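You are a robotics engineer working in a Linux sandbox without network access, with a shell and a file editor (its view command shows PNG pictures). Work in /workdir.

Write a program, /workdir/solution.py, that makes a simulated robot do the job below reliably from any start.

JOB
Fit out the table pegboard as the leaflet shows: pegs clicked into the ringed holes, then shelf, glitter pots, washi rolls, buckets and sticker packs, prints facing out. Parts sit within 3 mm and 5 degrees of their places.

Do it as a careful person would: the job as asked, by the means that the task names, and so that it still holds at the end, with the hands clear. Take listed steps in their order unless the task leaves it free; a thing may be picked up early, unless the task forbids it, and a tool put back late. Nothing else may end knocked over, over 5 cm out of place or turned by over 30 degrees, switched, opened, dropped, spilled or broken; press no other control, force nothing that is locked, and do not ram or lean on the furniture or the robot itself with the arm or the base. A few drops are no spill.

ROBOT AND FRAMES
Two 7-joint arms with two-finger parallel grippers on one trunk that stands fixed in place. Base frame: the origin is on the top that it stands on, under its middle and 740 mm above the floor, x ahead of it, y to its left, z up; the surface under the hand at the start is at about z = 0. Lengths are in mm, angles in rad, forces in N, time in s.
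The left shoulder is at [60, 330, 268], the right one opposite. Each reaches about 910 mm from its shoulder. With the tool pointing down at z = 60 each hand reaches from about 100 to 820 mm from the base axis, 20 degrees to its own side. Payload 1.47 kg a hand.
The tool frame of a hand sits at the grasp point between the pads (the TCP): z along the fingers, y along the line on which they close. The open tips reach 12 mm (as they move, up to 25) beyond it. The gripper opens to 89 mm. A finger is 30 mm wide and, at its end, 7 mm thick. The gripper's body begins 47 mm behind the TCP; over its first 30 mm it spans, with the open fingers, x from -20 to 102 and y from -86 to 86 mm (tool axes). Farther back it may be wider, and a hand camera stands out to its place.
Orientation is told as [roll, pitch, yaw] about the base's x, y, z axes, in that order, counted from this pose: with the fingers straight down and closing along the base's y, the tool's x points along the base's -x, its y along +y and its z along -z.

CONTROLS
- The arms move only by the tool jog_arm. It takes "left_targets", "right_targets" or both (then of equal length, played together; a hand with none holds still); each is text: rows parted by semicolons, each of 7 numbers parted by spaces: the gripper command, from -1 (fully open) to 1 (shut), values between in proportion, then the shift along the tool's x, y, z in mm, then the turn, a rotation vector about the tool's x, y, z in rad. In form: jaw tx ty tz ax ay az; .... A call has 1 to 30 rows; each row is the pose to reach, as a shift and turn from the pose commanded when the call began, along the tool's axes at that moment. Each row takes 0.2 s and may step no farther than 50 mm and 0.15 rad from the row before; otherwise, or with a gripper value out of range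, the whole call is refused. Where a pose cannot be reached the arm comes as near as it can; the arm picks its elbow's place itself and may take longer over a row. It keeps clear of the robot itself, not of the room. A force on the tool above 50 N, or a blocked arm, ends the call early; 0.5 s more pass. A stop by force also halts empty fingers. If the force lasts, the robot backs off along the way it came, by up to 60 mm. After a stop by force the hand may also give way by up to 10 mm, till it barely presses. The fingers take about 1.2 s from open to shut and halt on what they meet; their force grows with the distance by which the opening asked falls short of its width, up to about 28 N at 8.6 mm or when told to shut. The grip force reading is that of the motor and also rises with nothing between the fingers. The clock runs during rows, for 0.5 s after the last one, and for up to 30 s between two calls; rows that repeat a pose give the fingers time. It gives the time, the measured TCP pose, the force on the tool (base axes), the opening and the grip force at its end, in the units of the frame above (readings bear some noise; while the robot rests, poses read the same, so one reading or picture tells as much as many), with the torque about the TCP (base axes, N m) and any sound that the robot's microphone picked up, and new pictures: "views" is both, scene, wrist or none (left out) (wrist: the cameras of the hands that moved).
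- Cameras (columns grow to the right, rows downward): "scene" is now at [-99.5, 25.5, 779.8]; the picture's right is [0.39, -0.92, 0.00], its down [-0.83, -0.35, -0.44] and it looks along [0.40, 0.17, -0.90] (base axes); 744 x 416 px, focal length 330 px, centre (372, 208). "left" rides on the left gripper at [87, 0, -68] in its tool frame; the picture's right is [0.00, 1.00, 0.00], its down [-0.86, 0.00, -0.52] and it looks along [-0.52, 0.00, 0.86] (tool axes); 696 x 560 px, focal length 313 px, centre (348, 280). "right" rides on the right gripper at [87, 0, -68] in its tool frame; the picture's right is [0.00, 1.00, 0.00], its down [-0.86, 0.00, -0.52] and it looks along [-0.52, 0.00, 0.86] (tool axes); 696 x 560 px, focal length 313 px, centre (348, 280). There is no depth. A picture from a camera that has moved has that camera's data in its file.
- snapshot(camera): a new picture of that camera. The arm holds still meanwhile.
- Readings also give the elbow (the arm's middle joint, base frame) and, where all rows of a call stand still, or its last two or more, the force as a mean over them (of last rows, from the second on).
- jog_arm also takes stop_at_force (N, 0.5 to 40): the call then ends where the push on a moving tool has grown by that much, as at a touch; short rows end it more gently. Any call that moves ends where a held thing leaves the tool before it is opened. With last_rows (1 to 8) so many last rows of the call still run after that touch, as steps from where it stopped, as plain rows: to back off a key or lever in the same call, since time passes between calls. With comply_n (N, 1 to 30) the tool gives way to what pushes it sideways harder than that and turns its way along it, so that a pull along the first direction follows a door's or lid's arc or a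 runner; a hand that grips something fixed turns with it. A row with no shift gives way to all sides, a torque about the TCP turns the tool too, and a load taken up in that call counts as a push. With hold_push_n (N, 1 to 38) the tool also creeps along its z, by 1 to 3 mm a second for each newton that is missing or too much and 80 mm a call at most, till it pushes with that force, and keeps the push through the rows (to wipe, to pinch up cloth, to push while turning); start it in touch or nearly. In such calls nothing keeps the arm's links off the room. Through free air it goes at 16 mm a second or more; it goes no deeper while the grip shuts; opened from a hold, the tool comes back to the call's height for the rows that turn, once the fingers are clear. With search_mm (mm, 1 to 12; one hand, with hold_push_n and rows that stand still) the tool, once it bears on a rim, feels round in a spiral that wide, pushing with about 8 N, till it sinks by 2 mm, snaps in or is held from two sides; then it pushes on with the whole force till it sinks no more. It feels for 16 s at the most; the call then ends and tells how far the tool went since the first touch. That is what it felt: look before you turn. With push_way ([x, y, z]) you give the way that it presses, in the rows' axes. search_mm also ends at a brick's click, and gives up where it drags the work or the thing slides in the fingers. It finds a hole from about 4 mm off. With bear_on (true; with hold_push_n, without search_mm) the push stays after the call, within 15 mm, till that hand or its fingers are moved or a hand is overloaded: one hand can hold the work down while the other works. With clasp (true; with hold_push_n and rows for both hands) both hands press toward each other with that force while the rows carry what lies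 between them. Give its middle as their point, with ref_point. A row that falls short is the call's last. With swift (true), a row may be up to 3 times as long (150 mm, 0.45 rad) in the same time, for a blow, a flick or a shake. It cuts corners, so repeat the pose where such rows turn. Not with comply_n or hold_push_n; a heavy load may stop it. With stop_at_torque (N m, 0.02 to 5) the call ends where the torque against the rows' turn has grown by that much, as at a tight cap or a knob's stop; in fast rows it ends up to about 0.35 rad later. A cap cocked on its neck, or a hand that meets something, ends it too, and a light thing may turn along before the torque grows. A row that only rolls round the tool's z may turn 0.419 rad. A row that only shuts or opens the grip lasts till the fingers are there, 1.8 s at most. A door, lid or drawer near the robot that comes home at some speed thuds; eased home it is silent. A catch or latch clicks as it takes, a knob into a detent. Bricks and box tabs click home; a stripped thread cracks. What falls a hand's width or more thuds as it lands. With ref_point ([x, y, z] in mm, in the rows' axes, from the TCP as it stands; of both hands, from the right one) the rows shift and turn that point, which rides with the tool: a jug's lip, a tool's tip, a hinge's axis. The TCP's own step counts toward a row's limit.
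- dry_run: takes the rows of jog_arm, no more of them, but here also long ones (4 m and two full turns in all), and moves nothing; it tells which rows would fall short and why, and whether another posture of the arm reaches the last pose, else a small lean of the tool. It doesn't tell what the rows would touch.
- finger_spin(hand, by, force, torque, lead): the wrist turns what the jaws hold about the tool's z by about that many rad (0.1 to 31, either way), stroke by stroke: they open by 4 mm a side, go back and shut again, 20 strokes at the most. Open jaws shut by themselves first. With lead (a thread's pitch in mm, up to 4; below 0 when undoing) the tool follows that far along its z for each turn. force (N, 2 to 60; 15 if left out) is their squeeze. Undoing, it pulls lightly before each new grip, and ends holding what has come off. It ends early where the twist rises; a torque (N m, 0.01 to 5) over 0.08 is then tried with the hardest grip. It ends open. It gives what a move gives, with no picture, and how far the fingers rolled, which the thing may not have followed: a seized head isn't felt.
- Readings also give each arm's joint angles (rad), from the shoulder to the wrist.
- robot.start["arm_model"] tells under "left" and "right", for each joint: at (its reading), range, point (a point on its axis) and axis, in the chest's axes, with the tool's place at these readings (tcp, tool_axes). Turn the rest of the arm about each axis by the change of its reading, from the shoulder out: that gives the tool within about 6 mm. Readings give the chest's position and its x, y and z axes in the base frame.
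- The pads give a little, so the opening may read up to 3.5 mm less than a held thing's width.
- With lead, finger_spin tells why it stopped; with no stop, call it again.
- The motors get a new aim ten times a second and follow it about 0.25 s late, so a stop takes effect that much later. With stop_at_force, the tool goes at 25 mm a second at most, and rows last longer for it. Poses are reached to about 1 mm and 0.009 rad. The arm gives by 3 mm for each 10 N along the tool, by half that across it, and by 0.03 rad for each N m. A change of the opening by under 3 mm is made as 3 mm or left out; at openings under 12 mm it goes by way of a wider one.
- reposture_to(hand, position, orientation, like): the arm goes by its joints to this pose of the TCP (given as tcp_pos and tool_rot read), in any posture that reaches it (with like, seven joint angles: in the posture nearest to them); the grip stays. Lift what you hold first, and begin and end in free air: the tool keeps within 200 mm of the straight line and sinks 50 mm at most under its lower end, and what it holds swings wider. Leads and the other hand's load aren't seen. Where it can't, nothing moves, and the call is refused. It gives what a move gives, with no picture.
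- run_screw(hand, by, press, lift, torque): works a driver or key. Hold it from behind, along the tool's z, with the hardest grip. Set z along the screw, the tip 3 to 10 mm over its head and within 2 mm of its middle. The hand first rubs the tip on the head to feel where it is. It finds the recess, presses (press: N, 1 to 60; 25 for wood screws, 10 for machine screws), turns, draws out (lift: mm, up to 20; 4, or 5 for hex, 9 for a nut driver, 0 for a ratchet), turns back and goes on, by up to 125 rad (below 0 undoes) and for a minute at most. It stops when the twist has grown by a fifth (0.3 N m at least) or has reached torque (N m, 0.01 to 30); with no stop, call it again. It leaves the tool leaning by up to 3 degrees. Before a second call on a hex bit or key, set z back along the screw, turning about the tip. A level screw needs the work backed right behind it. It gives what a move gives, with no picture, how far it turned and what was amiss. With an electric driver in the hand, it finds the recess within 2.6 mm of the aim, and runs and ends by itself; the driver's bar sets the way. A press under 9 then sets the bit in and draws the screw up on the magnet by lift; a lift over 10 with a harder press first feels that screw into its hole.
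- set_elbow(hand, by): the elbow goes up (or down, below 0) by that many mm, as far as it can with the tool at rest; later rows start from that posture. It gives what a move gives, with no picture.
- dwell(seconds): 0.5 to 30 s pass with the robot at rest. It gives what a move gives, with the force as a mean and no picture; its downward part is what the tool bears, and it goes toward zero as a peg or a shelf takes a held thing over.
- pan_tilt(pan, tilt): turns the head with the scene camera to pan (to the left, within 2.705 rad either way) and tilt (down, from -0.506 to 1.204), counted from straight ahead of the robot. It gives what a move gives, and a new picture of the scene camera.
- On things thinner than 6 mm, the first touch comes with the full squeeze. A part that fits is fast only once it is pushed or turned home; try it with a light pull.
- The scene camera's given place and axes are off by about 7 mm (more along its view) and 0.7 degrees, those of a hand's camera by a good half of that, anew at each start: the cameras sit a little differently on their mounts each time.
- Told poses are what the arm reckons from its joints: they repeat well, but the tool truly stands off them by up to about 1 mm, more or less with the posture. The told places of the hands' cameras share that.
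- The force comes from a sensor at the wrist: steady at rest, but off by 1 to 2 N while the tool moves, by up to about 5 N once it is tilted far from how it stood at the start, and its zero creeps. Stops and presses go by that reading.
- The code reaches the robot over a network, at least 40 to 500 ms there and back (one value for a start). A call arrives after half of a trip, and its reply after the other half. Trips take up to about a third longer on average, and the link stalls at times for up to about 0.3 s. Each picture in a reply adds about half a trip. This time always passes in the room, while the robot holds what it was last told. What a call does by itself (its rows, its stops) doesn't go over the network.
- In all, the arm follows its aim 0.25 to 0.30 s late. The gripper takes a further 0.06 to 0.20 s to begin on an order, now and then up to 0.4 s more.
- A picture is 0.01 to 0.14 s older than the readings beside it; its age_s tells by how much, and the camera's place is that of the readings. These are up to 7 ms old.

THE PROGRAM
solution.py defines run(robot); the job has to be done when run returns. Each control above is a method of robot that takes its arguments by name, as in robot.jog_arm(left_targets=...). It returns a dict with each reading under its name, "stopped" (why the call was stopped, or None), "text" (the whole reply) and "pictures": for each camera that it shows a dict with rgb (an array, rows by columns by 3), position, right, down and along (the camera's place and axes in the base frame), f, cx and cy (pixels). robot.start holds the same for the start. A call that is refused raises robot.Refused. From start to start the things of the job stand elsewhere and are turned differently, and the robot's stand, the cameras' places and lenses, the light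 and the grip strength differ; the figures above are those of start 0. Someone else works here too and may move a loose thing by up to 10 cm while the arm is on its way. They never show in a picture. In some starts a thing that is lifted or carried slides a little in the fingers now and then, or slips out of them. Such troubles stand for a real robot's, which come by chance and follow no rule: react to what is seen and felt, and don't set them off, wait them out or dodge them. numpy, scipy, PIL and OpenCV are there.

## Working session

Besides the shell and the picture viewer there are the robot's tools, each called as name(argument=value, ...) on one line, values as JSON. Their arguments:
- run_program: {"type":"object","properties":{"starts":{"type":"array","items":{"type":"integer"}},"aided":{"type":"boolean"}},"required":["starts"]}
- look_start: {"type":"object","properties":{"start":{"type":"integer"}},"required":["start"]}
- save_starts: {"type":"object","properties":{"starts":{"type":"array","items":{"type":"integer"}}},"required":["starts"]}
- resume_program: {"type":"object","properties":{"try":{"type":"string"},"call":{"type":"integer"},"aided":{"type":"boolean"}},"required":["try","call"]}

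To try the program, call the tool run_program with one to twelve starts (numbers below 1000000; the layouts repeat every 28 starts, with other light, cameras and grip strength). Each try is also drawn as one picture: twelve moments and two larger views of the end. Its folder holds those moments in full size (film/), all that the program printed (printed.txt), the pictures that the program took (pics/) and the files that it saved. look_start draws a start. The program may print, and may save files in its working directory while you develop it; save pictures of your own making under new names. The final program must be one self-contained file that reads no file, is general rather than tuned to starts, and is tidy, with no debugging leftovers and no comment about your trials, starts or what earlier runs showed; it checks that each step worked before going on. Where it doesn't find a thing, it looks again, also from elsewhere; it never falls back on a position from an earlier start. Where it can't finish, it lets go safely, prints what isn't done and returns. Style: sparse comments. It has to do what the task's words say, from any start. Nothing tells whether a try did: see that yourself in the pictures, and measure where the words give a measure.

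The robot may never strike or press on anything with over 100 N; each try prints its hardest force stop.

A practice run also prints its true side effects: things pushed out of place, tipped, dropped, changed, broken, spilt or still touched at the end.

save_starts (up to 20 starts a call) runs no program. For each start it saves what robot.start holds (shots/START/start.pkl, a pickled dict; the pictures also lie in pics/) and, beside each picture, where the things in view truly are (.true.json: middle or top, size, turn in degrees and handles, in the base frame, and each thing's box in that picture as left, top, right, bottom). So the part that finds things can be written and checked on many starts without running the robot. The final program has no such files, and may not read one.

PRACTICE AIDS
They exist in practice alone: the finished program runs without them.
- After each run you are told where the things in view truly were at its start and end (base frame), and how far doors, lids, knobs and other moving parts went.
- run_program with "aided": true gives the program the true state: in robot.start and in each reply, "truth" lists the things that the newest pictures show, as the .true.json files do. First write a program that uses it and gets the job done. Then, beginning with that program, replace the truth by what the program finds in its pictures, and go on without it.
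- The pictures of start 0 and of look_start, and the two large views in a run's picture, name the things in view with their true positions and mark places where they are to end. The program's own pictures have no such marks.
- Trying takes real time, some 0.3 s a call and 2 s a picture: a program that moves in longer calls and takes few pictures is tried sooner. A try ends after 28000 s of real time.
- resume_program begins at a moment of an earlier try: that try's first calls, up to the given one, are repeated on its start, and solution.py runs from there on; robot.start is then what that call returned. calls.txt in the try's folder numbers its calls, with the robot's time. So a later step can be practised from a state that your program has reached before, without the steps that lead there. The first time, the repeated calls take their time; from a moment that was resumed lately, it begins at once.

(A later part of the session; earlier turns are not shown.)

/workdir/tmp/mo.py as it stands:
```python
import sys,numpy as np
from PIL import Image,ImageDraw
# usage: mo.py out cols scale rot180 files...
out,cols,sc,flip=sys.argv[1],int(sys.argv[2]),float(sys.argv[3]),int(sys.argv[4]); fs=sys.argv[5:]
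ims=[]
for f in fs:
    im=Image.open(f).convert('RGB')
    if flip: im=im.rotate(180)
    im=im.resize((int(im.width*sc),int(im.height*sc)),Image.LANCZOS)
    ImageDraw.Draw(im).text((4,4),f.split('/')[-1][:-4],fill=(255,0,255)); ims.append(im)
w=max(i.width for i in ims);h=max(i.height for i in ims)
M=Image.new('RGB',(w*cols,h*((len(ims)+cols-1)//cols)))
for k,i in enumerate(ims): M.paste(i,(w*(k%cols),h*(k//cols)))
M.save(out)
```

```bash
cd /workdir; R=$(ls -d runs/* | tail -1); grep -v '^goto' $R/printed.txt | cut -c1-150 | head -40; python3 tmp/mo.py tmp/a.png 4 .6 0 $(ls $R/pics/*.png | tail -n +4)
```

```text
   #1 4s repo l [150.1, 602.9, 468.1] F[0.0, 0.0, 0.0] w88.9 g0.1 0.04  
   #2 6s repo r [434.1, -378.8, 439.8] F[-0.3, 0.1, -0.1] w88.9 g0.1 0.03  
   #3 8s repo r [149.8, -602.7, 467.5] F[0.1, 0.1, -0.1] w88.9 g0.1 0.04  
   #5 12s repo l [293.2, 231.0, 518.6] F[0.2, 0.0, 0.0] w88.9 g0.0 0.01  
   !! reposture_to was refused: it found no way there; nothing moved
fail (330, 180, 330) reposture_to was refused: it found no way there; nothing moved
   #7 14s repo l [420.5, 420.0, 329.7] F[0.5, 0.3, -0.2] w88.9 g0.2 0.07  
   #8 16s repo l [229.4, 544.9, 72.5] F[-0.2, -0.2, 0.0] w88.9 g0.0 0.06  
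   #10 19s repo l [265.6, 630.3, 65.6] F[0.3, 0.3, -0.2] w88.9 g0.0 0.03  
   #12 20s repo l [276.8, 633.8, 108.1] F[0.2, 0.2, -0.2] w88.9 g0.1 0.01  
   #13 22s repo l [144.5, 812.8, 86.2] F[-0.2, -0.5, 0.3] w88.9 g0.1 0.02  
   #14 24s repo l [226.7, 528.7, 97.1] F[-0.4, -0.2, 0.6] w88.9 g0.1 0.02  
   #16 26s repo l [142.9, 512.1, 223.7] F[-0.5, 0.2, 0.3] w88.9 g0.0 0.01  
   #17 29s repo l [197.4, 823.7, 275.6] F[-0.5, 0.0, 0.9] w88.9 g0.0 0.02  
   #18 31s repo l [131.6, 922.7, 213.7] F[-0.4, 0.0, 0.7] w88.9 g0.1 0.04  
   #19 33s repo l [215.6, 738.2, 85.6] F[0.3, 0.1, -0.2] w88.9 g0.0 0.0  
   #20 35s repo l [410.7, 529.2, 185.9] F[0.2, 0.2, -0.4] w88.9 g0.0 0.04  
   #21 36s repo l [416.4, 570.0, 64.2] F[0.1, 0.1, -0.6] w88.9 g0.0 0.05  
fail (350, 200, 110) 'NoneType' object is not subscriptable
   #23 40s repo l [150.4, 602.2, 468.6] F[0.2, 0.1, 0.1] w88.9 g0.0 0.01  
fail (370, 110, 120) 'NoneType' object is not subscriptable
   #24 43s repo r [389.5, -351.0, 333.1] F[-3.8, 0.2, 2.4] w88.9 g0.0 0.06  
   !! reposture_to was refused: it found no way there; nothing moved
fail (240, -44, 90) reposture_to was refused: it found no way there; nothing moved
   #25 46s repo r [364.9, -207.7, 198.3] F[-2.2, 0.7, 0.9] w88.9 g0.1 0.02  
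   #26 48s repo r [266.1, -47.5, 263.0] F[-1.3, 0.6, -0.3] w88.9 g0.0 0.03  
   #27 50s repo r [326.9, -43.8, 124.5] F[-1.3, 0.8, -0.3] w88.9 g0.1 0.06  
fail (445, 70, 150) 'NoneType' object is not subscriptable
   #29 51s repo r [282.1, -19.7, 286.3] F[-1.2, 0.7, -0.3] w88.9 g0.1 0.01  
   !! reposture_to was refused: it found no way there; nothing moved
fail (340, -100, 200) reposture_to was refused: it found no way there; nothing moved
   !! reposture_to was refused: it found no way there; nothing moved
fail (248, -98, 150) reposture_to was refused: it found no way there; nothing moved
fail (140, 120, 100) 'NoneType' object is not subscriptable
   #30 54s repo r [400.0, 100.1, 250.2] F[-3.0, 0.9, 0.3] w88.9 g0.1 0.0  
   #31 55s jog_ r [430.0, 99.9, 250.0] F[-3.0, 0.9, 0.2] w88.9 g0.0   
(30, 0, 0) [30.  -0.2 -0.2]
   #32 56s jog_ r [429.7, 99.8, 249.9] F[-3.0, 0.7, 0.2] w88.9 g0.0   {'left_mean force': [0.16, 0.02, 0.08], 'right_mean force': [-3.01, 0.8, 0.13]}
(0, 0, 0) [29.7 -0.3 -0.3]
   #33 57s jog_ r [429.7, 99.8, 249.9] F[-3.1, 0.6, 0.2] w88.9 g0.1   {'left_mean force': [0.16, 0.04, 0.1], 'right_mean force': [-3.03, 0.75, 0.15]}
```

View /workdir/tmp/a.png

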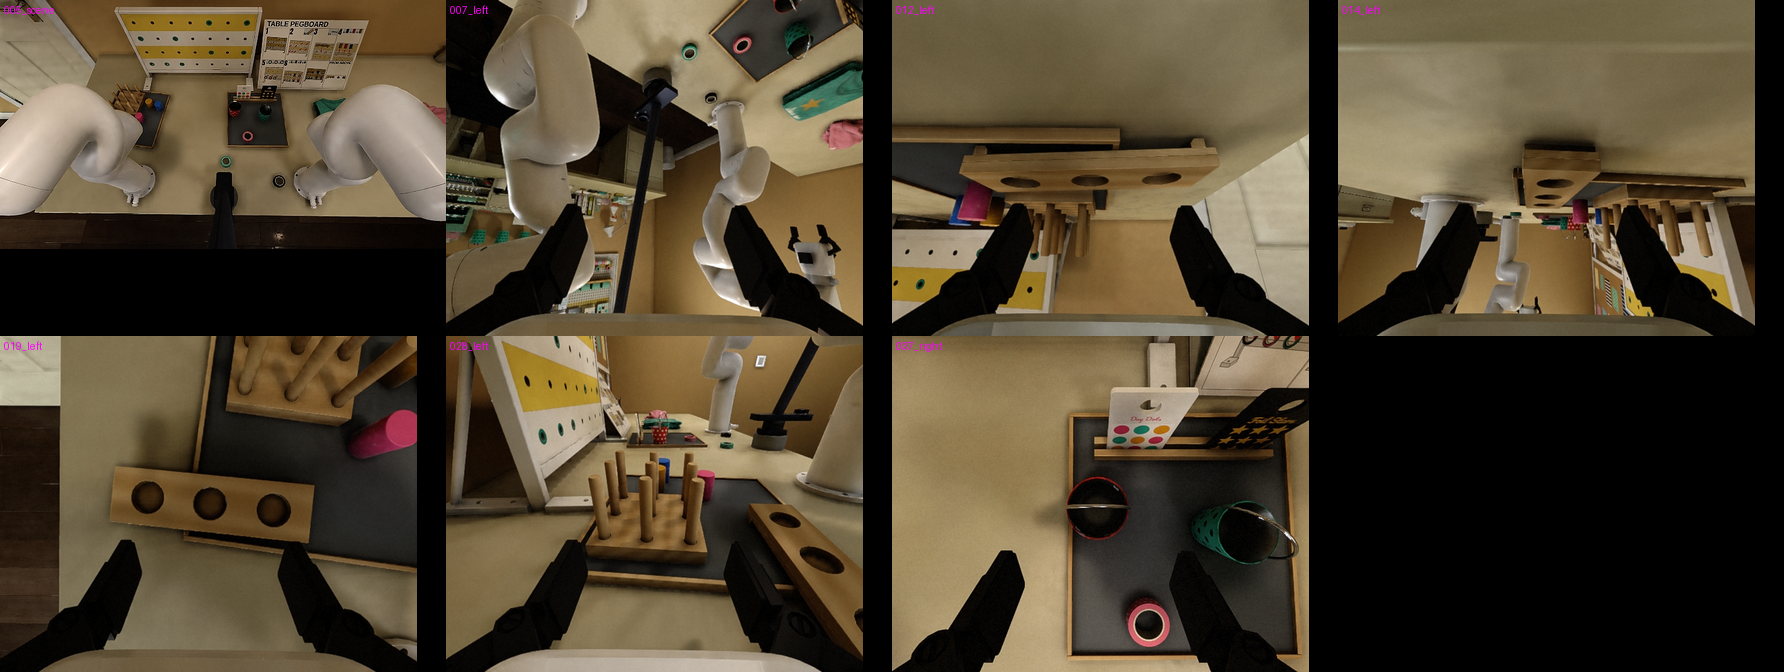

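```bash
cd /workdir && cat build.sh && ls parts dev tmp runs && cat parts/10_geom.py parts/20_arm.py
```

```text
#!/bin/bash
# build.sh [dev file]: parts -> solution.py
cd /workdir; cat parts/*.py > solution.py
if [ -n "$1" ]; then cat dev/common.py "$@" >> solution.py; fi
python3 -m py_compile solution.py
dev:
common.py
e1.py

parts:
10_geom.py
20_arm.py
30_rig.py

runs:
002_start1
004_start0
005_start0
006_start0
007_start0
008_start0

tmp:
a.png
b.png
ba0.py
base0.py
cam.py
d0.npy
g.py
k.py
kin0.py
m0.png
m1.png
m2.png
m3.png
mo.py
mont.py
t.py
"""Fits out the table pegboard: pegs, shelf, glitter pots, washi rolls, buckets and sticker packs."""
import itertools
import warnings

import cv2
import numpy as np
from scipy.optimize import least_squares
from scipy.spatial.transform import Rotation

HANDS = ("left", "right")
OTHER = {"left": "right", "right": "left"}
SIDE = {"left": 1.0, "right": -1.0}
X, Y, Z = np.eye(3)
DEG = np.pi / 180
norm = np.linalg.norm


class Trouble(Exception):
    """A step did not work; it may be tried again."""


# ---------------------------------------------------------------- poses (4 x 4, mm)

def unit(v):
    return np.asarray(v, float) / (norm(v, axis=-1, keepdims=True) + 1e-12)


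def heading(angle):
    return np.array([np.cos(angle), np.sin(angle), 0.0])


def shift(v):
    T = np.eye(4)
    T[:3, 3] = v
    return T


def turn(rotvec):
    T = np.eye(4)
    T[:3, :3] = cv2.Rodrigues(np.array(rotvec, float))[0]
    return T


def frame(origin, z, x):
    z = unit(z)
    x = unit(x - z * np.dot(x, z))
    T = shift(origin)
    T[:3, :3] = np.stack([x, np.cross(z, x), z], 1)
    return T


def inv(T):
    out = np.eye(4)
    out[:3, :3] = T[:3, :3].T
    out[:3, 3] = -T[:3, :3].T @ T[:3, 3]
    return out


def apply(T, points):
    return np.asarray(points, float) @ np.swapaxes(T[..., :3, :3], -1, -2) + (T[..., None, :3, 3] if T.ndim > 2 else T[:3, 3])


def rotvec_of(T):
    return Rotation.from_matrix(T[..., :3, :3]).as_rotvec()


def angle_between(a, b):
    return float(np.arccos(np.clip(np.dot(unit(a), unit(b)), -1, 1)))


def gap(A, B):
    return float(norm(A[:3, 3] - B[:3, 3])), float(norm(rotvec_of(inv(A) @ B)))


def blend(A, B, s):
    T = A @ turn(rotvec_of(inv(A) @ B) * s)
    T[:3, 3] = A[:3, 3] * (1 - s) + B[:3, 3] * s
    return T


def line(poses, step=12.0, twist=0.08):
    out = [poses[0]]
    for A, B in zip(poses, poses[1:]):
        d, a = gap(A, B)
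        n = max(1, int(np.ceil(max(d / step, a / twist))))
        out += [blend(A, B, (i + 1) / n) for i in range(n)]
    return np.array(out)


def wrap(angle, period=2 * np.pi):
    return (angle + period / 2) % period - period / 2


# ---------------------------------------------------------------- arm model

SHOULDER = {h: np.array([60.0, 330.0 * SIDE[h], 268.0]) for h in HANDS}
JOINT_SIGN = {"left": np.array([-1.0, 1, -1, 1, -1, 1, -1]), "right": np.ones(7)}
JOINT_LOW = np.array([-3.054, -2.024, -3.054, -0.052, -3.054, -1.658, -3.054])
JOINT_HIGH = np.array([3.054, 2.059, 3.054, 3.159, 3.054, 3.106, 3.054])
UPPER_ARM, FOREARM, WRIST = np.array([[52.5, 0, 293.0], [-77.5, 0, 342.5], [-76.0, 0, 246.8]])
FLANGE = np.diag([-1.0, -1.0, 1.0])
FULL_OPEN = 89.0
FINGERTIP = 25.0

UPPER_BALLS = np.array([[0, 0, 90, 62], [0, 0, 170, 60], [20, 0, 235, 66], [52.5, 0, 293, 82]], float)
FORE_BALLS = np.array([[-55, 0, 65, 64], [-77.5, 0, 135, 54], [-77.5, 0, 190, 54], [-77.5, 0, 245, 62],
                       [-77.5, 0, 295, 68], [-77.5, 0, 342.5, 70]], float)
WRIST_BALLS = np.array([[-38, 0, 0, 52], [-76, 0, 0, 52], [-76, 0, 45, 52], [-76, 0, 80, 48]], float)


def about(axis, angle):
    angle = np.asarray(angle, float)
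    i, j = (axis + 1) % 3, (axis + 2) % 3
    R = np.zeros(angle.shape + (3, 3))
    R[..., axis, axis] = 1
    R[..., i, i] = R[..., j, j] = np.cos(angle)
    R[..., j, i] = np.sin(angle)
    R[..., i, j] = -np.sin(angle)
    return R


def links(hand, q):
    """Frames of the upper arm, forearm, wrist and tool."""
    q = np.asarray(q, float) * JOINT_SIGN[hand]
    F = np.zeros((4,) + q.shape[:-1] + (4, 4))
    F[..., 3, 3] = 1
    R, P = F[..., :3, :3], F[..., :3, 3]
    R[0] = about(2, q[..., 0]) @ about(1, q[..., 1]) @ about(2, q[..., 2])
    R[1] = R[0] @ about(1, q[..., 3])
    R[2] = R[1] @ about(2, q[..., 4]) @ about(1, q[..., 5])
    R[3] = R[2] @ about(2, q[..., 6]) @ FLANGE
    P[0] = SHOULDER[hand]
    for i, link in enumerate((UPPER_ARM, FOREARM, WRIST)):
        P[i + 1] = P[i] + R[i] @ link
    return F


def jacobian(hand, Q):
    F = links(hand, Q)
    R, P = F[..., :3, :3], F[..., :3, 3]
    second = about(2, Q[:, 0] * JOINT_SIGN[hand][0])[:, :, 1]
    axes = np.stack([second * 0 + Z, second, R[0, :, :, 2], R[0, :, :, 1], R[1, :, :, 2], R[2, :, :, 1], R[2, :, :, 2]], 1)
    axes = axes * JOINT_SIGN[hand][:, None]
    lever = P[3][:, None] - np.swapaxes(P[[0, 0, 0, 1, 2, 2, 3]], 0, 1)
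    return np.swapaxes(np.concatenate([np.cross(axes, lever) / 1000, axes], 2), 1, 2), F[3]


def joint_room(Q):
    return np.minimum(Q - JOINT_LOW, JOINT_HIGH - Q).min(-1)


def postures(hand, T, count=60):
    """Joint angles that reach T, sampled over the last joint."""
    q7 = np.linspace(JOINT_LOW[6], JOINT_HIGH[6], count)
    R6 = T[:3, :3] @ FLANGE @ about(2, -q7)
    reach = T[:3, 3] - R6 @ WRIST - SHOULDER[hand]
    a, b = norm(UPPER_ARM), norm(FOREARM)
    bend = ((reach ** 2).sum(1) - a * a - b * b) / (2 * a * b)
    q4 = np.arccos(np.clip(bend, -1, 1)) + np.arcsin(UPPER_ARM[0] / a) - np.arcsin(FOREARM[0] / b)
    in4 = about(1, -q4) @ UPPER_ARM + FOREARM
    in6 = np.einsum("nji,nj->ni", R6, reach)
    sine = -in6[:, 1] / in4[:, 0]
    ok = (abs(bend) < 0.96) & (abs(sine) < 1)
    q7, R6, q4, in4, in6, sine = (v[ok] for v in (q7, R6, q4, in4, in6, sine))
    found = []
    for q5 in (np.arcsin(sine), wrap(np.pi - np.arcsin(sine))):
        q6 = wrap(np.arctan2(in4[:, 0] * np.cos(q5), in4[:, 2]) - np.arctan2(in6[:, 0], in6[:, 2]))
        R = R6 @ about(1, -q6) @ about(2, -q5) @ about(1, -q4)
        for s in (1, -1):
            found.append(np.stack([np.arctan2(s * R[:, 1, 2], s * R[:, 0, 2]), s * np.arccos(np.clip(R[:, 2, 2], -1, 1)),
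                                   np.arctan2(s * R[:, 2, 1], -s * R[:, 2, 0]), q4, q5, q6, q7], 1))
    Q = np.vstack(found) * JOINT_SIGN[hand]
    return Q[joint_room(Q) > 0.1]


def follow(hand, Q, path):
    """Postures along a tool path when the joints move least, and which of the given ones get through."""
    Q, out, ok = np.array(Q, float), [], np.ones(len(Q), bool)
    for goal in path:
        for _ in range(2):
            J, T = jacobian(hand, Q)
            error = np.hstack([(goal[:3, 3] - T[:, :3, 3]) / 1000, rotvec_of(goal[:3, :3] @ np.swapaxes(T[:, :3, :3], 1, 2))])
            Jt = np.swapaxes(J, 1, 2)
            step = (Jt @ np.linalg.solve(J @ Jt + 1e-6 * np.eye(6), error[..., None]))[..., 0]
            Q = Q + np.clip(step, -0.5, 0.5)
            ok &= abs(step).max(1) < 0.45
        ok &= (joint_room(Q) > 0.07) & (norm(error[:, :3], axis=1) < 0.004) & (Q[:, 3] > 0.6)
        out.append(Q)
    return np.stack(out, 1), ok


def hand_balls(opening):
    """The gripper as balls (x, y, z, radius) in the tool frame."""
    tip = np.interp(opening, [40, 58, 75, 89], [FINGERTIP, 22, 17.5, 12])
    half = opening / 2
    knuckle = np.array([np.interp(opening, [0, 22, 58, 89], v) for v in ([43, 53, 67, 78], [-45, -50, -57, -67])])
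    pivot = np.array([half + 9, tip - 45])
    balls = []
    for s in (1, -1):
        balls += [(x, s * (half + 3.5), tip - d, 3.5) for x in (-12, -6, 0, 6, 12) for d in (3, 9)]
        balls += [(x, s * (half + 6.5), tip - d, 6.5) for x in (-9, 0, 9) for d in (17, 26, 35)]
        for f in (0, 0.35, 0.7, 1):
            y, z = pivot + (knuckle - pivot) * f
            balls += [(x, s * y, z, 9) for x in (-6, 6)]
        balls += [(x, s * y, -56, 10) for x in (-12, 7, 25) for y in (14, 42)]
        balls += [(6, s * 24, -78, 31), (2, s * 17, -110, 38), (0, s * 13, -140, 39)]
        balls += [(-50, s * 7, z, 14) for z in (-89, -108)]
    balls += [(92, 0, -78, 21), (70, 0, -92, 9), (55, 0, -102, 9)]
    return np.array(balls, float)


def placed(T, balls):
    centres = apply(T, balls[:, :3])
    return np.concatenate([centres, np.broadcast_to(balls[:, 3:], centres.shape[:-1] + (1,))], -1)


def arm_balls(F):
    return [placed(T, balls) for T, balls in zip(F, (UPPER_BALLS, FORE_BALLS, WRIST_BALLS))]


def ball_gap(a, b):
    return (norm(a[..., :, None, :3] - b[..., None, :, :3], axis=-1) - a[..., :, None, 3] - b[..., None, :, 3]).min((-1, -2))


def box(T, size):
    return T, np.array(size, float) / 2, False


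def drum(T, diameter, height):
    return T, np.array([diameter, diameter, height], float) / 2, True


def clearance(balls, solids):
    """Least distance from a set of balls (or each of several sets) to boxes and drums."""
    least = np.full(balls.shape[:-2], 200.0)
    low, high = (balls[..., :3] - balls[..., 3:]).reshape(-1, 3).min(0), (balls[..., :3] + balls[..., 3:]).reshape(-1, 3).max(0)
    for T, half, is_round in solids:
        extent = abs(T[:3, :3]) @ half + 60
        if (T[:3, 3] - extent > high).any() or (T[:3, 3] + extent < low).any():
            continue
        local = (balls[..., :3] - T[:3, 3]) @ T[:3, :3]
        a, b, c = local[..., 0], local[..., 1], abs(local[..., 2]) - half[2]
        if is_round:
            a = b = np.sqrt(a * a + b * b) - half[0]
            outside = np.maximum(a, 0) ** 2 + np.maximum(c, 0) ** 2
        else:
            a, b = abs(a) - half[0], abs(b) - half[1]
            outside = np.maximum(a, 0) ** 2 + np.maximum(b, 0) ** 2 + np.maximum(c, 0) ** 2
        distance = np.sqrt(outside) + np.minimum(np.maximum(np.maximum(a, b), c), 0)
        least = np.minimum(least, (distance - balls[..., 3]).min(-1))
    return least
```

```bash
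cd /workdir && cat parts/30_rig.py dev/common.py dev/e1.py tmp/cam.py tmp/mo.py
```

```text
# ---------------------------------------------------------------- moving

LEVEL_TOOL = np.diag([-1.0, 1.0, -1.0])
COLUMN = {h: drum(shift(SHOULDER[h] * (1, 1, 0) + 165 * Z), 128, 330) for h in HANDS}
TRUNK = [drum(shift(150 * Z), 96, 300), box(shift((-85, 0, 530)), (230, 90, 660))]
CLUTTER = box(shift(-50 * Z), (4000, 4000, 200))
PARK = {h: np.array([1.25 * SIDE[h], -0.55, 0, 1.85, 0, 1.8, 0]) * JOINT_SIGN[h] for h in HANDS}
JOINT_COST = np.array([1.0, 1.2, 0.9, 0.8, 0.6, 0.7, 0.35])
NO_LOAD = np.zeros((0, 4))


class Rig:
    """The robot together with a model of the room; plans and makes moves that keep clear."""

    def __init__(self, robot):
        self.robot = robot
        self.now = robot.start
        self.solids = {"table": [box(shift(-100 * Z), (4000, 4000, 200))]}
        self.asked = dict.fromkeys(HANDS, FULL_OPEN)
        self.load = dict.fromkeys(HANDS, NO_LOAD)
        self.random = np.random.default_rng(0)

    def call(self, control, **arguments):
        try:
            reply = getattr(self.robot, control)(**arguments)
        except self.robot.Refused as refusal:
            raise Trouble(f"{control} was refused: {refusal}") from None
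        self.now = {**self.now, **reply}
        return reply

    def tool(self, hand):
        T = shift(self.now[hand + "_tcp_pos"])
        T[:3, :3] = Rotation.from_euler("xyz", self.now[hand + "_tool_rot"]).as_matrix() @ LEVEL_TOOL
        return T

    def joints(self, hand):
        return np.array(self.now[hand + "_joint angles"])

    def opening(self, hand):
        return self.now[hand + "_opening"]

    def force(self, hand):
        return np.array(self.now[hand + "_contact_force"])

    def room(self, ignore=()):
        return [solid for name, group in self.solids.items() if name not in ignore for solid in group]

    def tool_balls(self, hand):
        return np.vstack([hand_balls(self.opening(hand)), self.load[hand]])

    def body(self, hand, q=None, balls=None):
        F = links(hand, self.joints(hand) if q is None else q)
        return np.vstack(arm_balls(F) + [placed(F[3], self.tool_balls(hand) if balls is None else balls)])

    def hand_room(self, path, balls, ignore=()):
        return float(clearance(placed(np.asarray(path), balls), self.room(ignore) + TRUNK + list(COLUMN.values())).min())

    def arm_room(self, hand, Q, balls, other=None):
        """Clearance of the links from the room, and of the whole arm from the rest of the robot."""
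        F = links(hand, Q)
        upper, fore, wrist = arm_balls(F)
        tool = placed(F[3], balls)
        lower = np.concatenate([fore[..., 2:, :], wrist], -2)
        whole = np.concatenate([upper[..., 1:, :], fore, wrist], -2)
        least = np.minimum(clearance(whole, self.room() + TRUNK + [COLUMN[OTHER[hand]]]), clearance(fore, [CLUTTER]))
        least = np.minimum(least, clearance(lower, [COLUMN[hand]]) + 12)
        least = np.minimum(least, ball_gap(np.concatenate([wrist, tool[..., ::2, :]], -2), upper) + 5)
        least = np.minimum(least, ball_gap(tool[..., ::2, :], fore[..., :4, :]) + 10)
        other = self.body(OTHER[hand]) if other is None else other
        mine = np.concatenate([whole, tool], -2)
        flat = mine.reshape(-1, 4)
        near = ((other[:, :3] > flat[:, :3].min(0) - 220) & (other[:, :3] < flat[:, :3].max(0) + 220)).all(1)
        if near.any():
            least = np.minimum(least, ball_gap(mine, other[near]) - 5)
        return least

    def posture(self, hand, path, balls, near=None, other=None):
        """(cost, first posture, last posture) of the best way for the arm to take the tool along a path."""
        path = line(path, 30, 0.12)
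        Q = postures(hand, path[-1])
        if not len(Q):
            return None
        near = self.joints(hand) if near is None else near
        F = links(hand, Q)
        nimble = np.linalg.svd(jacobian(hand, Q)[0], compute_uv=False)[:, -1]
        cost = (0.35 * abs(Q - near) @ JOINT_COST + 6 * np.maximum(0.45 - joint_room(Q), 0) + 40 * np.maximum(0.09 - nimble, 0)
                + np.maximum(500 - F[1][:, 2, 3], 0) / 120 + 0.4 * np.maximum(abs(Q[:, 0]) - 1.6, 0))
        order = np.argsort(cost)[:48]
        room = self.arm_room(hand, Q[order], balls, other)
        order, room = order[room > 3], room[room > 3]
        if not len(order):
            return None
        cost = cost[order] + np.maximum(30 - room, 0) / 20
        best = np.argsort(cost)[:10]
        tracks, ok = follow(hand, Q[order[best]], path[::-1])
        for track, c in zip(tracks[ok], cost[best][ok]):
            if self.arm_room(hand, track, balls, other).min() > 3:
                return c + 4 * max(0.3 - joint_room(track).min(), 0), track[-1], track[0]
        return None

    def can_follow(self, hand, path, balls=None):
        track, ok = follow(hand, self.joints(hand)[None], line([self.tool(hand)] + list(path), 20))
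        return bool(ok[0]) and self.arm_room(hand, track[0], self.tool_balls(hand) if balls is None else balls).min() > 0

    def route(self, hand, goal, upright=None):
        """A clear path through joint space; upright is a direction in the tool that may not lean much on the way."""
        start, balls, other = self.joints(hand), self.tool_balls(hand), self.body(OTHER[hand])
        solids = self.room() + TRUNK + list(COLUMN.values())
        carrying = len(self.load[hand]) > 0

        def room(Q):
            T = links(hand, Q)[3]
            least = np.minimum(clearance(placed(T, balls), solids), self.arm_room(hand, Q, balls, other) + 10)
            if carrying:
                least[T[:, 0, 3] < min(ends[:, 0, 3].min() - 20, 120)] = -50
            if upright is not None:
                least[T[:, 2, :3] @ upright < 0.75] = -50
            return least

        ends = links(hand, np.array([start, goal]))[3]
        at_ends = np.minimum(room(np.array([start, goal])), 22) - 2

        def free(a, b):
            Q = np.linspace(a, b, int(abs(a - b) @ JOINT_COST / 0.045) + 2)
            need = np.minimum(20, np.minimum(at_ends[0] + 25 * abs(Q - start) @ JOINT_COST, at_ends[1] + 25 * abs(Q - goal) @ JOINT_COST))
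            return all((room(Q[k::4]) >= need[k::4]).all() for k in (2, 0, 1, 3) if k < len(Q))

        if free(start, goal):
            return [goal]
        trees = [[[start]], [[goal]]]
        for attempt in range(500):
            grown, rest = trees[attempt % 2], trees[1 - attempt % 2]
            lifted = follow(hand, grown[0][0][None], [shift(self.random.normal((-15, 0, 35), 22) * 1.0) @ ends[attempt % 2]] * 2)[0][0, -1]
            aim = start + (goal - start) * self.random.random() + self.random.normal(0, 0.25 + attempt / 300, 7) / np.sqrt(JOINT_COST)
            aim = grown[0][0] + (lifted - grown[0][0]) * self.random.uniform(1, 5) if attempt % 6 < 2 else aim
            aim = np.clip(aim, JOINT_LOW + 0.12, JOINT_HIGH - 0.12)
            branch = min(grown, key=lambda b: abs(b[-1] - aim) @ JOINT_COST)
            aim = branch[-1] + (aim - branch[-1]) * min(1, 1.6 / (abs(aim - branch[-1]) @ JOINT_COST + 1e-9))
            if room(aim[None])[0] < 20 or not free(branch[-1], aim):
                continue
            grown.append(branch + [aim])
            for back in sorted(rest, key=lambda b: abs(b[-1] - aim) @ JOINT_COST)[:3]:
                if free(aim, back[-1]):
                    way = (grown[-1] + back[::-1])[::1 if grown is trees[0] else -1]
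                    short, i = [], 0
                    while i < len(way) - 1:
                        i = next(j for j in range(len(way) - 1, i, -1) if j == i + 1 or free(way[i], way[j]))
                        short.append(way[i])
                    return short
        raise Trouble("no clear way for the arm")

    def hop(self, hand, goal):
        """One straight move in joint space, in pieces over which the tool stays near a straight line."""
        start = self.joints(hand)
        if abs(goal - start).max() < 0.01:
            return
        track = links(hand, np.linspace(start, goal, 13))[3]
        points = track[:, :3, 3]
        if norm(points - np.linspace(points[0], points[-1], 13), axis=1).max() > 130 or points[:, 2].min() < points[[0, -1], 2].min() - 30:
            self.hop(hand, (start + goal) / 2)
            return self.hop(hand, goal)
        with warnings.catch_warnings():
            warnings.simplefilter("ignore")
            orientation = Rotation.from_matrix(track[-1, :3, :3] @ LEVEL_TOOL).as_euler("xyz")
        self.call("reposture_to", hand=hand, position=points[-1].tolist(), orientation=orientation.tolist(), like=goal.tolist())
        if self.now["stopped"] or gap(self.tool(hand), track[-1])[0] > 10:
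            raise Trouble(f"the {hand} arm did not get through: {self.now['stopped']}")

    def travel(self, hand, goal, upright=None):
        for _ in range(3):
            for q in self.route(hand, goal, upright):
                self.hop(hand, q)
                if abs(self.joints(hand) - q) @ JOINT_COST > 0.6:
                    break
            else:
                return
        raise Trouble(f"the {hand} arm keeps taking another posture")

    def park(self, hand):
        if abs(self.joints(hand) - PARK[hand]).max() > 0.2:
            self.travel(hand, PARK[hand])

    def jog(self, hand, path=(), opening=None, step=25.0, rest=0, **options):
        """Take the tool along straight lines through the poses of path, then rest for some rows."""
        if opening is not None:
            self.asked[hand] = float(np.clip(opening, 0, FULL_OPEN))
        jaw = 1 - 2 * self.asked[hand] / FULL_OPEN
        base = self.tool(hand)
        poses = list(line([base] + list(path), step, 0.1)[1:])
        poses += (poses[-1:] or [base]) * max(rest, 0 if poses else 1)
        while poses:
            part, poses = [inv(base) @ T for T in poses[:30]], poses[30:]
            rows = ";".join(" ".join(f"{v:.4f}" for v in (jaw, *T[:3, 3], *rotvec_of(T))) for T in part)
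            self.call("jog_arm", **{hand + "_targets": rows}, **options)
            if self.now["stopped"]:
                break
            base = base @ part[-1]
        return self.now["stopped"]

    def settle(self, hand, goal, within=0.35):
        for _ in range(3):
            distance, angle = gap(self.tool(hand), goal)
            if distance < within and angle < 0.005:
                break
            self.jog(hand, [goal], step=12, rest=1)



# ================= dev helpers
import time as _time, pickle as _pickle
np.set_printoptions(suppress=True, precision=2, linewidth=170)
def truth(rig, name, near=None):
    ts = [t for t in rig.truths if name in t['name']]
    return ts if near is None else min(ts, key=lambda t: norm(np.array(t['centre']) - near))
_call = Rig.call
def _logged(self, control, **a):
    try:
        r = _call(self, control, **a)
    except Trouble as e:
        print('   !!', e); raise
    if 'truth' in r and r['truth']:
        self.truths = r['truth']['things'] if isinstance(r['truth'], dict) else r['truth']
    self.calls = getattr(self, 'calls', 0) + 1
    h = a.get('hand') or ('left' if 'left_targets' in a else 'right' if 'right_targets' in a else None)
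    if h and VERBOSE:
        extra = {k: v for k, v in r.items() if k not in self.robot.start and k not in ('truth', 'pictures') and 'allow a turn' not in k}
        dq = np.round(abs(self.joints(h) - a['like']).max(), 2) if 'like' in a else ''
        print(f"   #{self.calls} {r['time']:.0f}s {control[:4]} {h[0]} {r[h+'_tcp_pos']} F{r[h+'_contact_force']} w{r[h+'_opening']} g{r[h+'_grasp_force']} {dq} {r['stopped'] or ''} {extra or ''}")
    return r
Rig.call = _logged
VERBOSE = True
def snap(rig,c): return rig.call('snapshot',camera=c)
def goto(rig,h,path,upright=None):
    s=rig.posture(h,path,rig.tool_balls(h)); print('goto',path[0][:3,3],s, rig.hand_room(path[:1],rig.tool_balls(h)))
    rig.travel(h,s[1],upright)
def camera_at(eye,target,up=Z):
    C=frame(eye,np.array(target,float)-eye,-np.array(up,float))   # x = picture down
    M=frame((87,0,-68),(-.52,0,.86),(-.86,0,-.52))
    return C@inv(M)
def run(robot):
    rig=Rig(robot)
    rig.solids['board']=[box(shift((576+150,129,177)),(304,524,356)),box(shift((900,0,500)),(320,3000,1000)),box(shift((640,-400,130)),(260,480,260))]
    rig.solids['trays']=[box(shift((405,450,45)),(130,130,92)),box(shift((400,-130,50)),(160,230,104)),box(shift((370,340,25)),(110,110,52)),box(shift((266,529,15)),(70,200,30))]
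    for h in HANDS: rig.park(h)
    rig.call('pan_tilt',pan=0.,tilt=1.1)
    def look(h,eye,t,up=Z):
        try: goto(rig,h,[camera_at(eye,t,up)]); snap(rig,h)
        except Exception as e: print('fail',eye,e)
    look('left',(380,300,520),(0,0,330),-Z)
    look('left',(330,180,330),(40,0,60))
    look('left',(120,560,75),(266,540,15),-Z)
    look('left',(266,740,60),(266,600,15),-Z)
    look('left',(266,529,200),(266,529,15),X)
    look('left',(420,640,150),(410,450,40))
    look('left',(350,200,110),(390,300,30))
    rig.park('left')
    look('right',(370,110,120),(370,-44,60))
    look('right',(240,-44,90),(370,-44,60),-Z)
    look('right',(360,-44,230),(370,-44,60),X)
    look('right',(445,70,150),(445,-85,70))
    look('right',(340,-100,200),(445,-85,70))
    look('right',(248,-98,150),(248,-98,14),X)
    look('right',(140,120,100),(140,-7,14))
    # tracking behaviour
    goto(rig,'right',[frame((400,100,250),(1,0,-.6),Z)])
    T=rig.tool('right')
    for d in ((30,0,0),(0,0,0),(0,0,0),(1,0,0),(0,0,0),(-1,0,0),(0,.5,0),(0,.5,0),(0,-1,0),(0,0,20),(0,0,0),(0,0,-.5),(0,0,-.5)):
        rig.jog('right',[shift(d)@rig.tool('right')]); print(d,rig.tool('right')[:3,3]-T[:3,3])
import json,numpy as np
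from PIL import Image
def load(path):
    p=json.load(open(path+'.json'))
    for k in ('position','right','down','along'): p[k]=np.array(p[k])
    p['rgb']=np.array(Image.open(path+'.png').convert('RGB')); return p
def ray(p,u,v): return p['along']+p['right']*(u-p['cx'])/p['f']+p['down']*(v-p['cy'])/p['f']
def atz(p,u,v,z):
    r=ray(p,u,v); return p['position']+r*(z-p['position'][2])/r[2]
def tri(obs):
    A=np.zeros((3,3));b=np.zeros(3)
    for p,u,v in obs:
        r=ray(p,u,v);r/=np.linalg.norm(r);M=np.eye(3)-np.outer(r,r);A+=M;b+=M@p['position']
    return np.linalg.solve(A,b)
def proj(p,X):
    d=np.asarray(X,float)-p['position']; z=d@p['along']
    return np.stack([p['cx']+p['f']*(d@p['right'])/z,p['cy']+p['f']*(d@p['down'])/z],-1)
import cv2
def rect(p,o,a,b,ra,rb,sc=2,grid=20,gain=1.):
    A,B=np.meshgrid(np.arange(ra[0],ra[1],1/sc),np.arange(rb[0],rb[1],1/sc))
    X=np.array(o,float)+A[...,None]*np.array(a,float)+B[...,None]*np.array(b,float)
    uv=proj(p,X).astype(np.float32)-.5
    im=cv2.remap(p['rgb'],uv[...,0],uv[...,1],cv2.INTER_CUBIC)
    im=(255*(im/255.)**(1/gain)).astype(np.uint8)
    if grid:
        o2=im.copy()
        for x in range(int(np.ceil(ra[0]/grid))*grid,int(ra[1]),grid):
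            u=int((x-ra[0])*sc);cv2.line(o2,(u,0),(u,im.shape[0]),(0,255,255),1)
        for y in range(int(np.ceil(rb[0]/grid))*grid,int(rb[1]),grid):
            v=int((y-rb[0])*sc);cv2.line(o2,(0,v),(im.shape[1],v),(0,255,255),1)
        im=cv2.addWeighted(im,.7,o2,.3,0)
        for x in range(int(np.ceil(ra[0]/grid))*grid,int(ra[1]),grid): cv2.putText(im,str(x),(int((x-ra[0])*sc)+1,10),0,.33,(0,255,0))
        for y in range(int(np.ceil(rb[0]/grid))*grid,int(rb[1]),grid): cv2.putText(im,str(y),(0,int((y-rb[0])*sc)-1),0,.33,(0,255,0))
    return im
import sys,numpy as np
from PIL import Image,ImageDraw
# usage: mo.py out cols scale rot180 files...
out,cols,sc,flip=sys.argv[1],int(sys.argv[2]),float(sys.argv[3]),int(sys.argv[4]); fs=sys.argv[5:]
ims=[]
for f in fs:
    im=Image.open(f).convert('RGB')
    if flip: im=im.rotate(180)
    im=im.resize((int(im.width*sc),int(im.height*sc)),Image.LANCZOS)
    ImageDraw.Draw(im).text((4,4),f.split('/')[-1][:-4],fill=(255,0,255)); ims.append(im)
w=max(i.width for i in ims);h=max(i.height for i in ims)
M=Image.new('RGB',(w*cols,h*((len(ims)+cols-1)//cols)))
for k,i in enumerate(ims): M.paste(i,(w*(k%cols),h*(k//cols)))
M.save(out)
```

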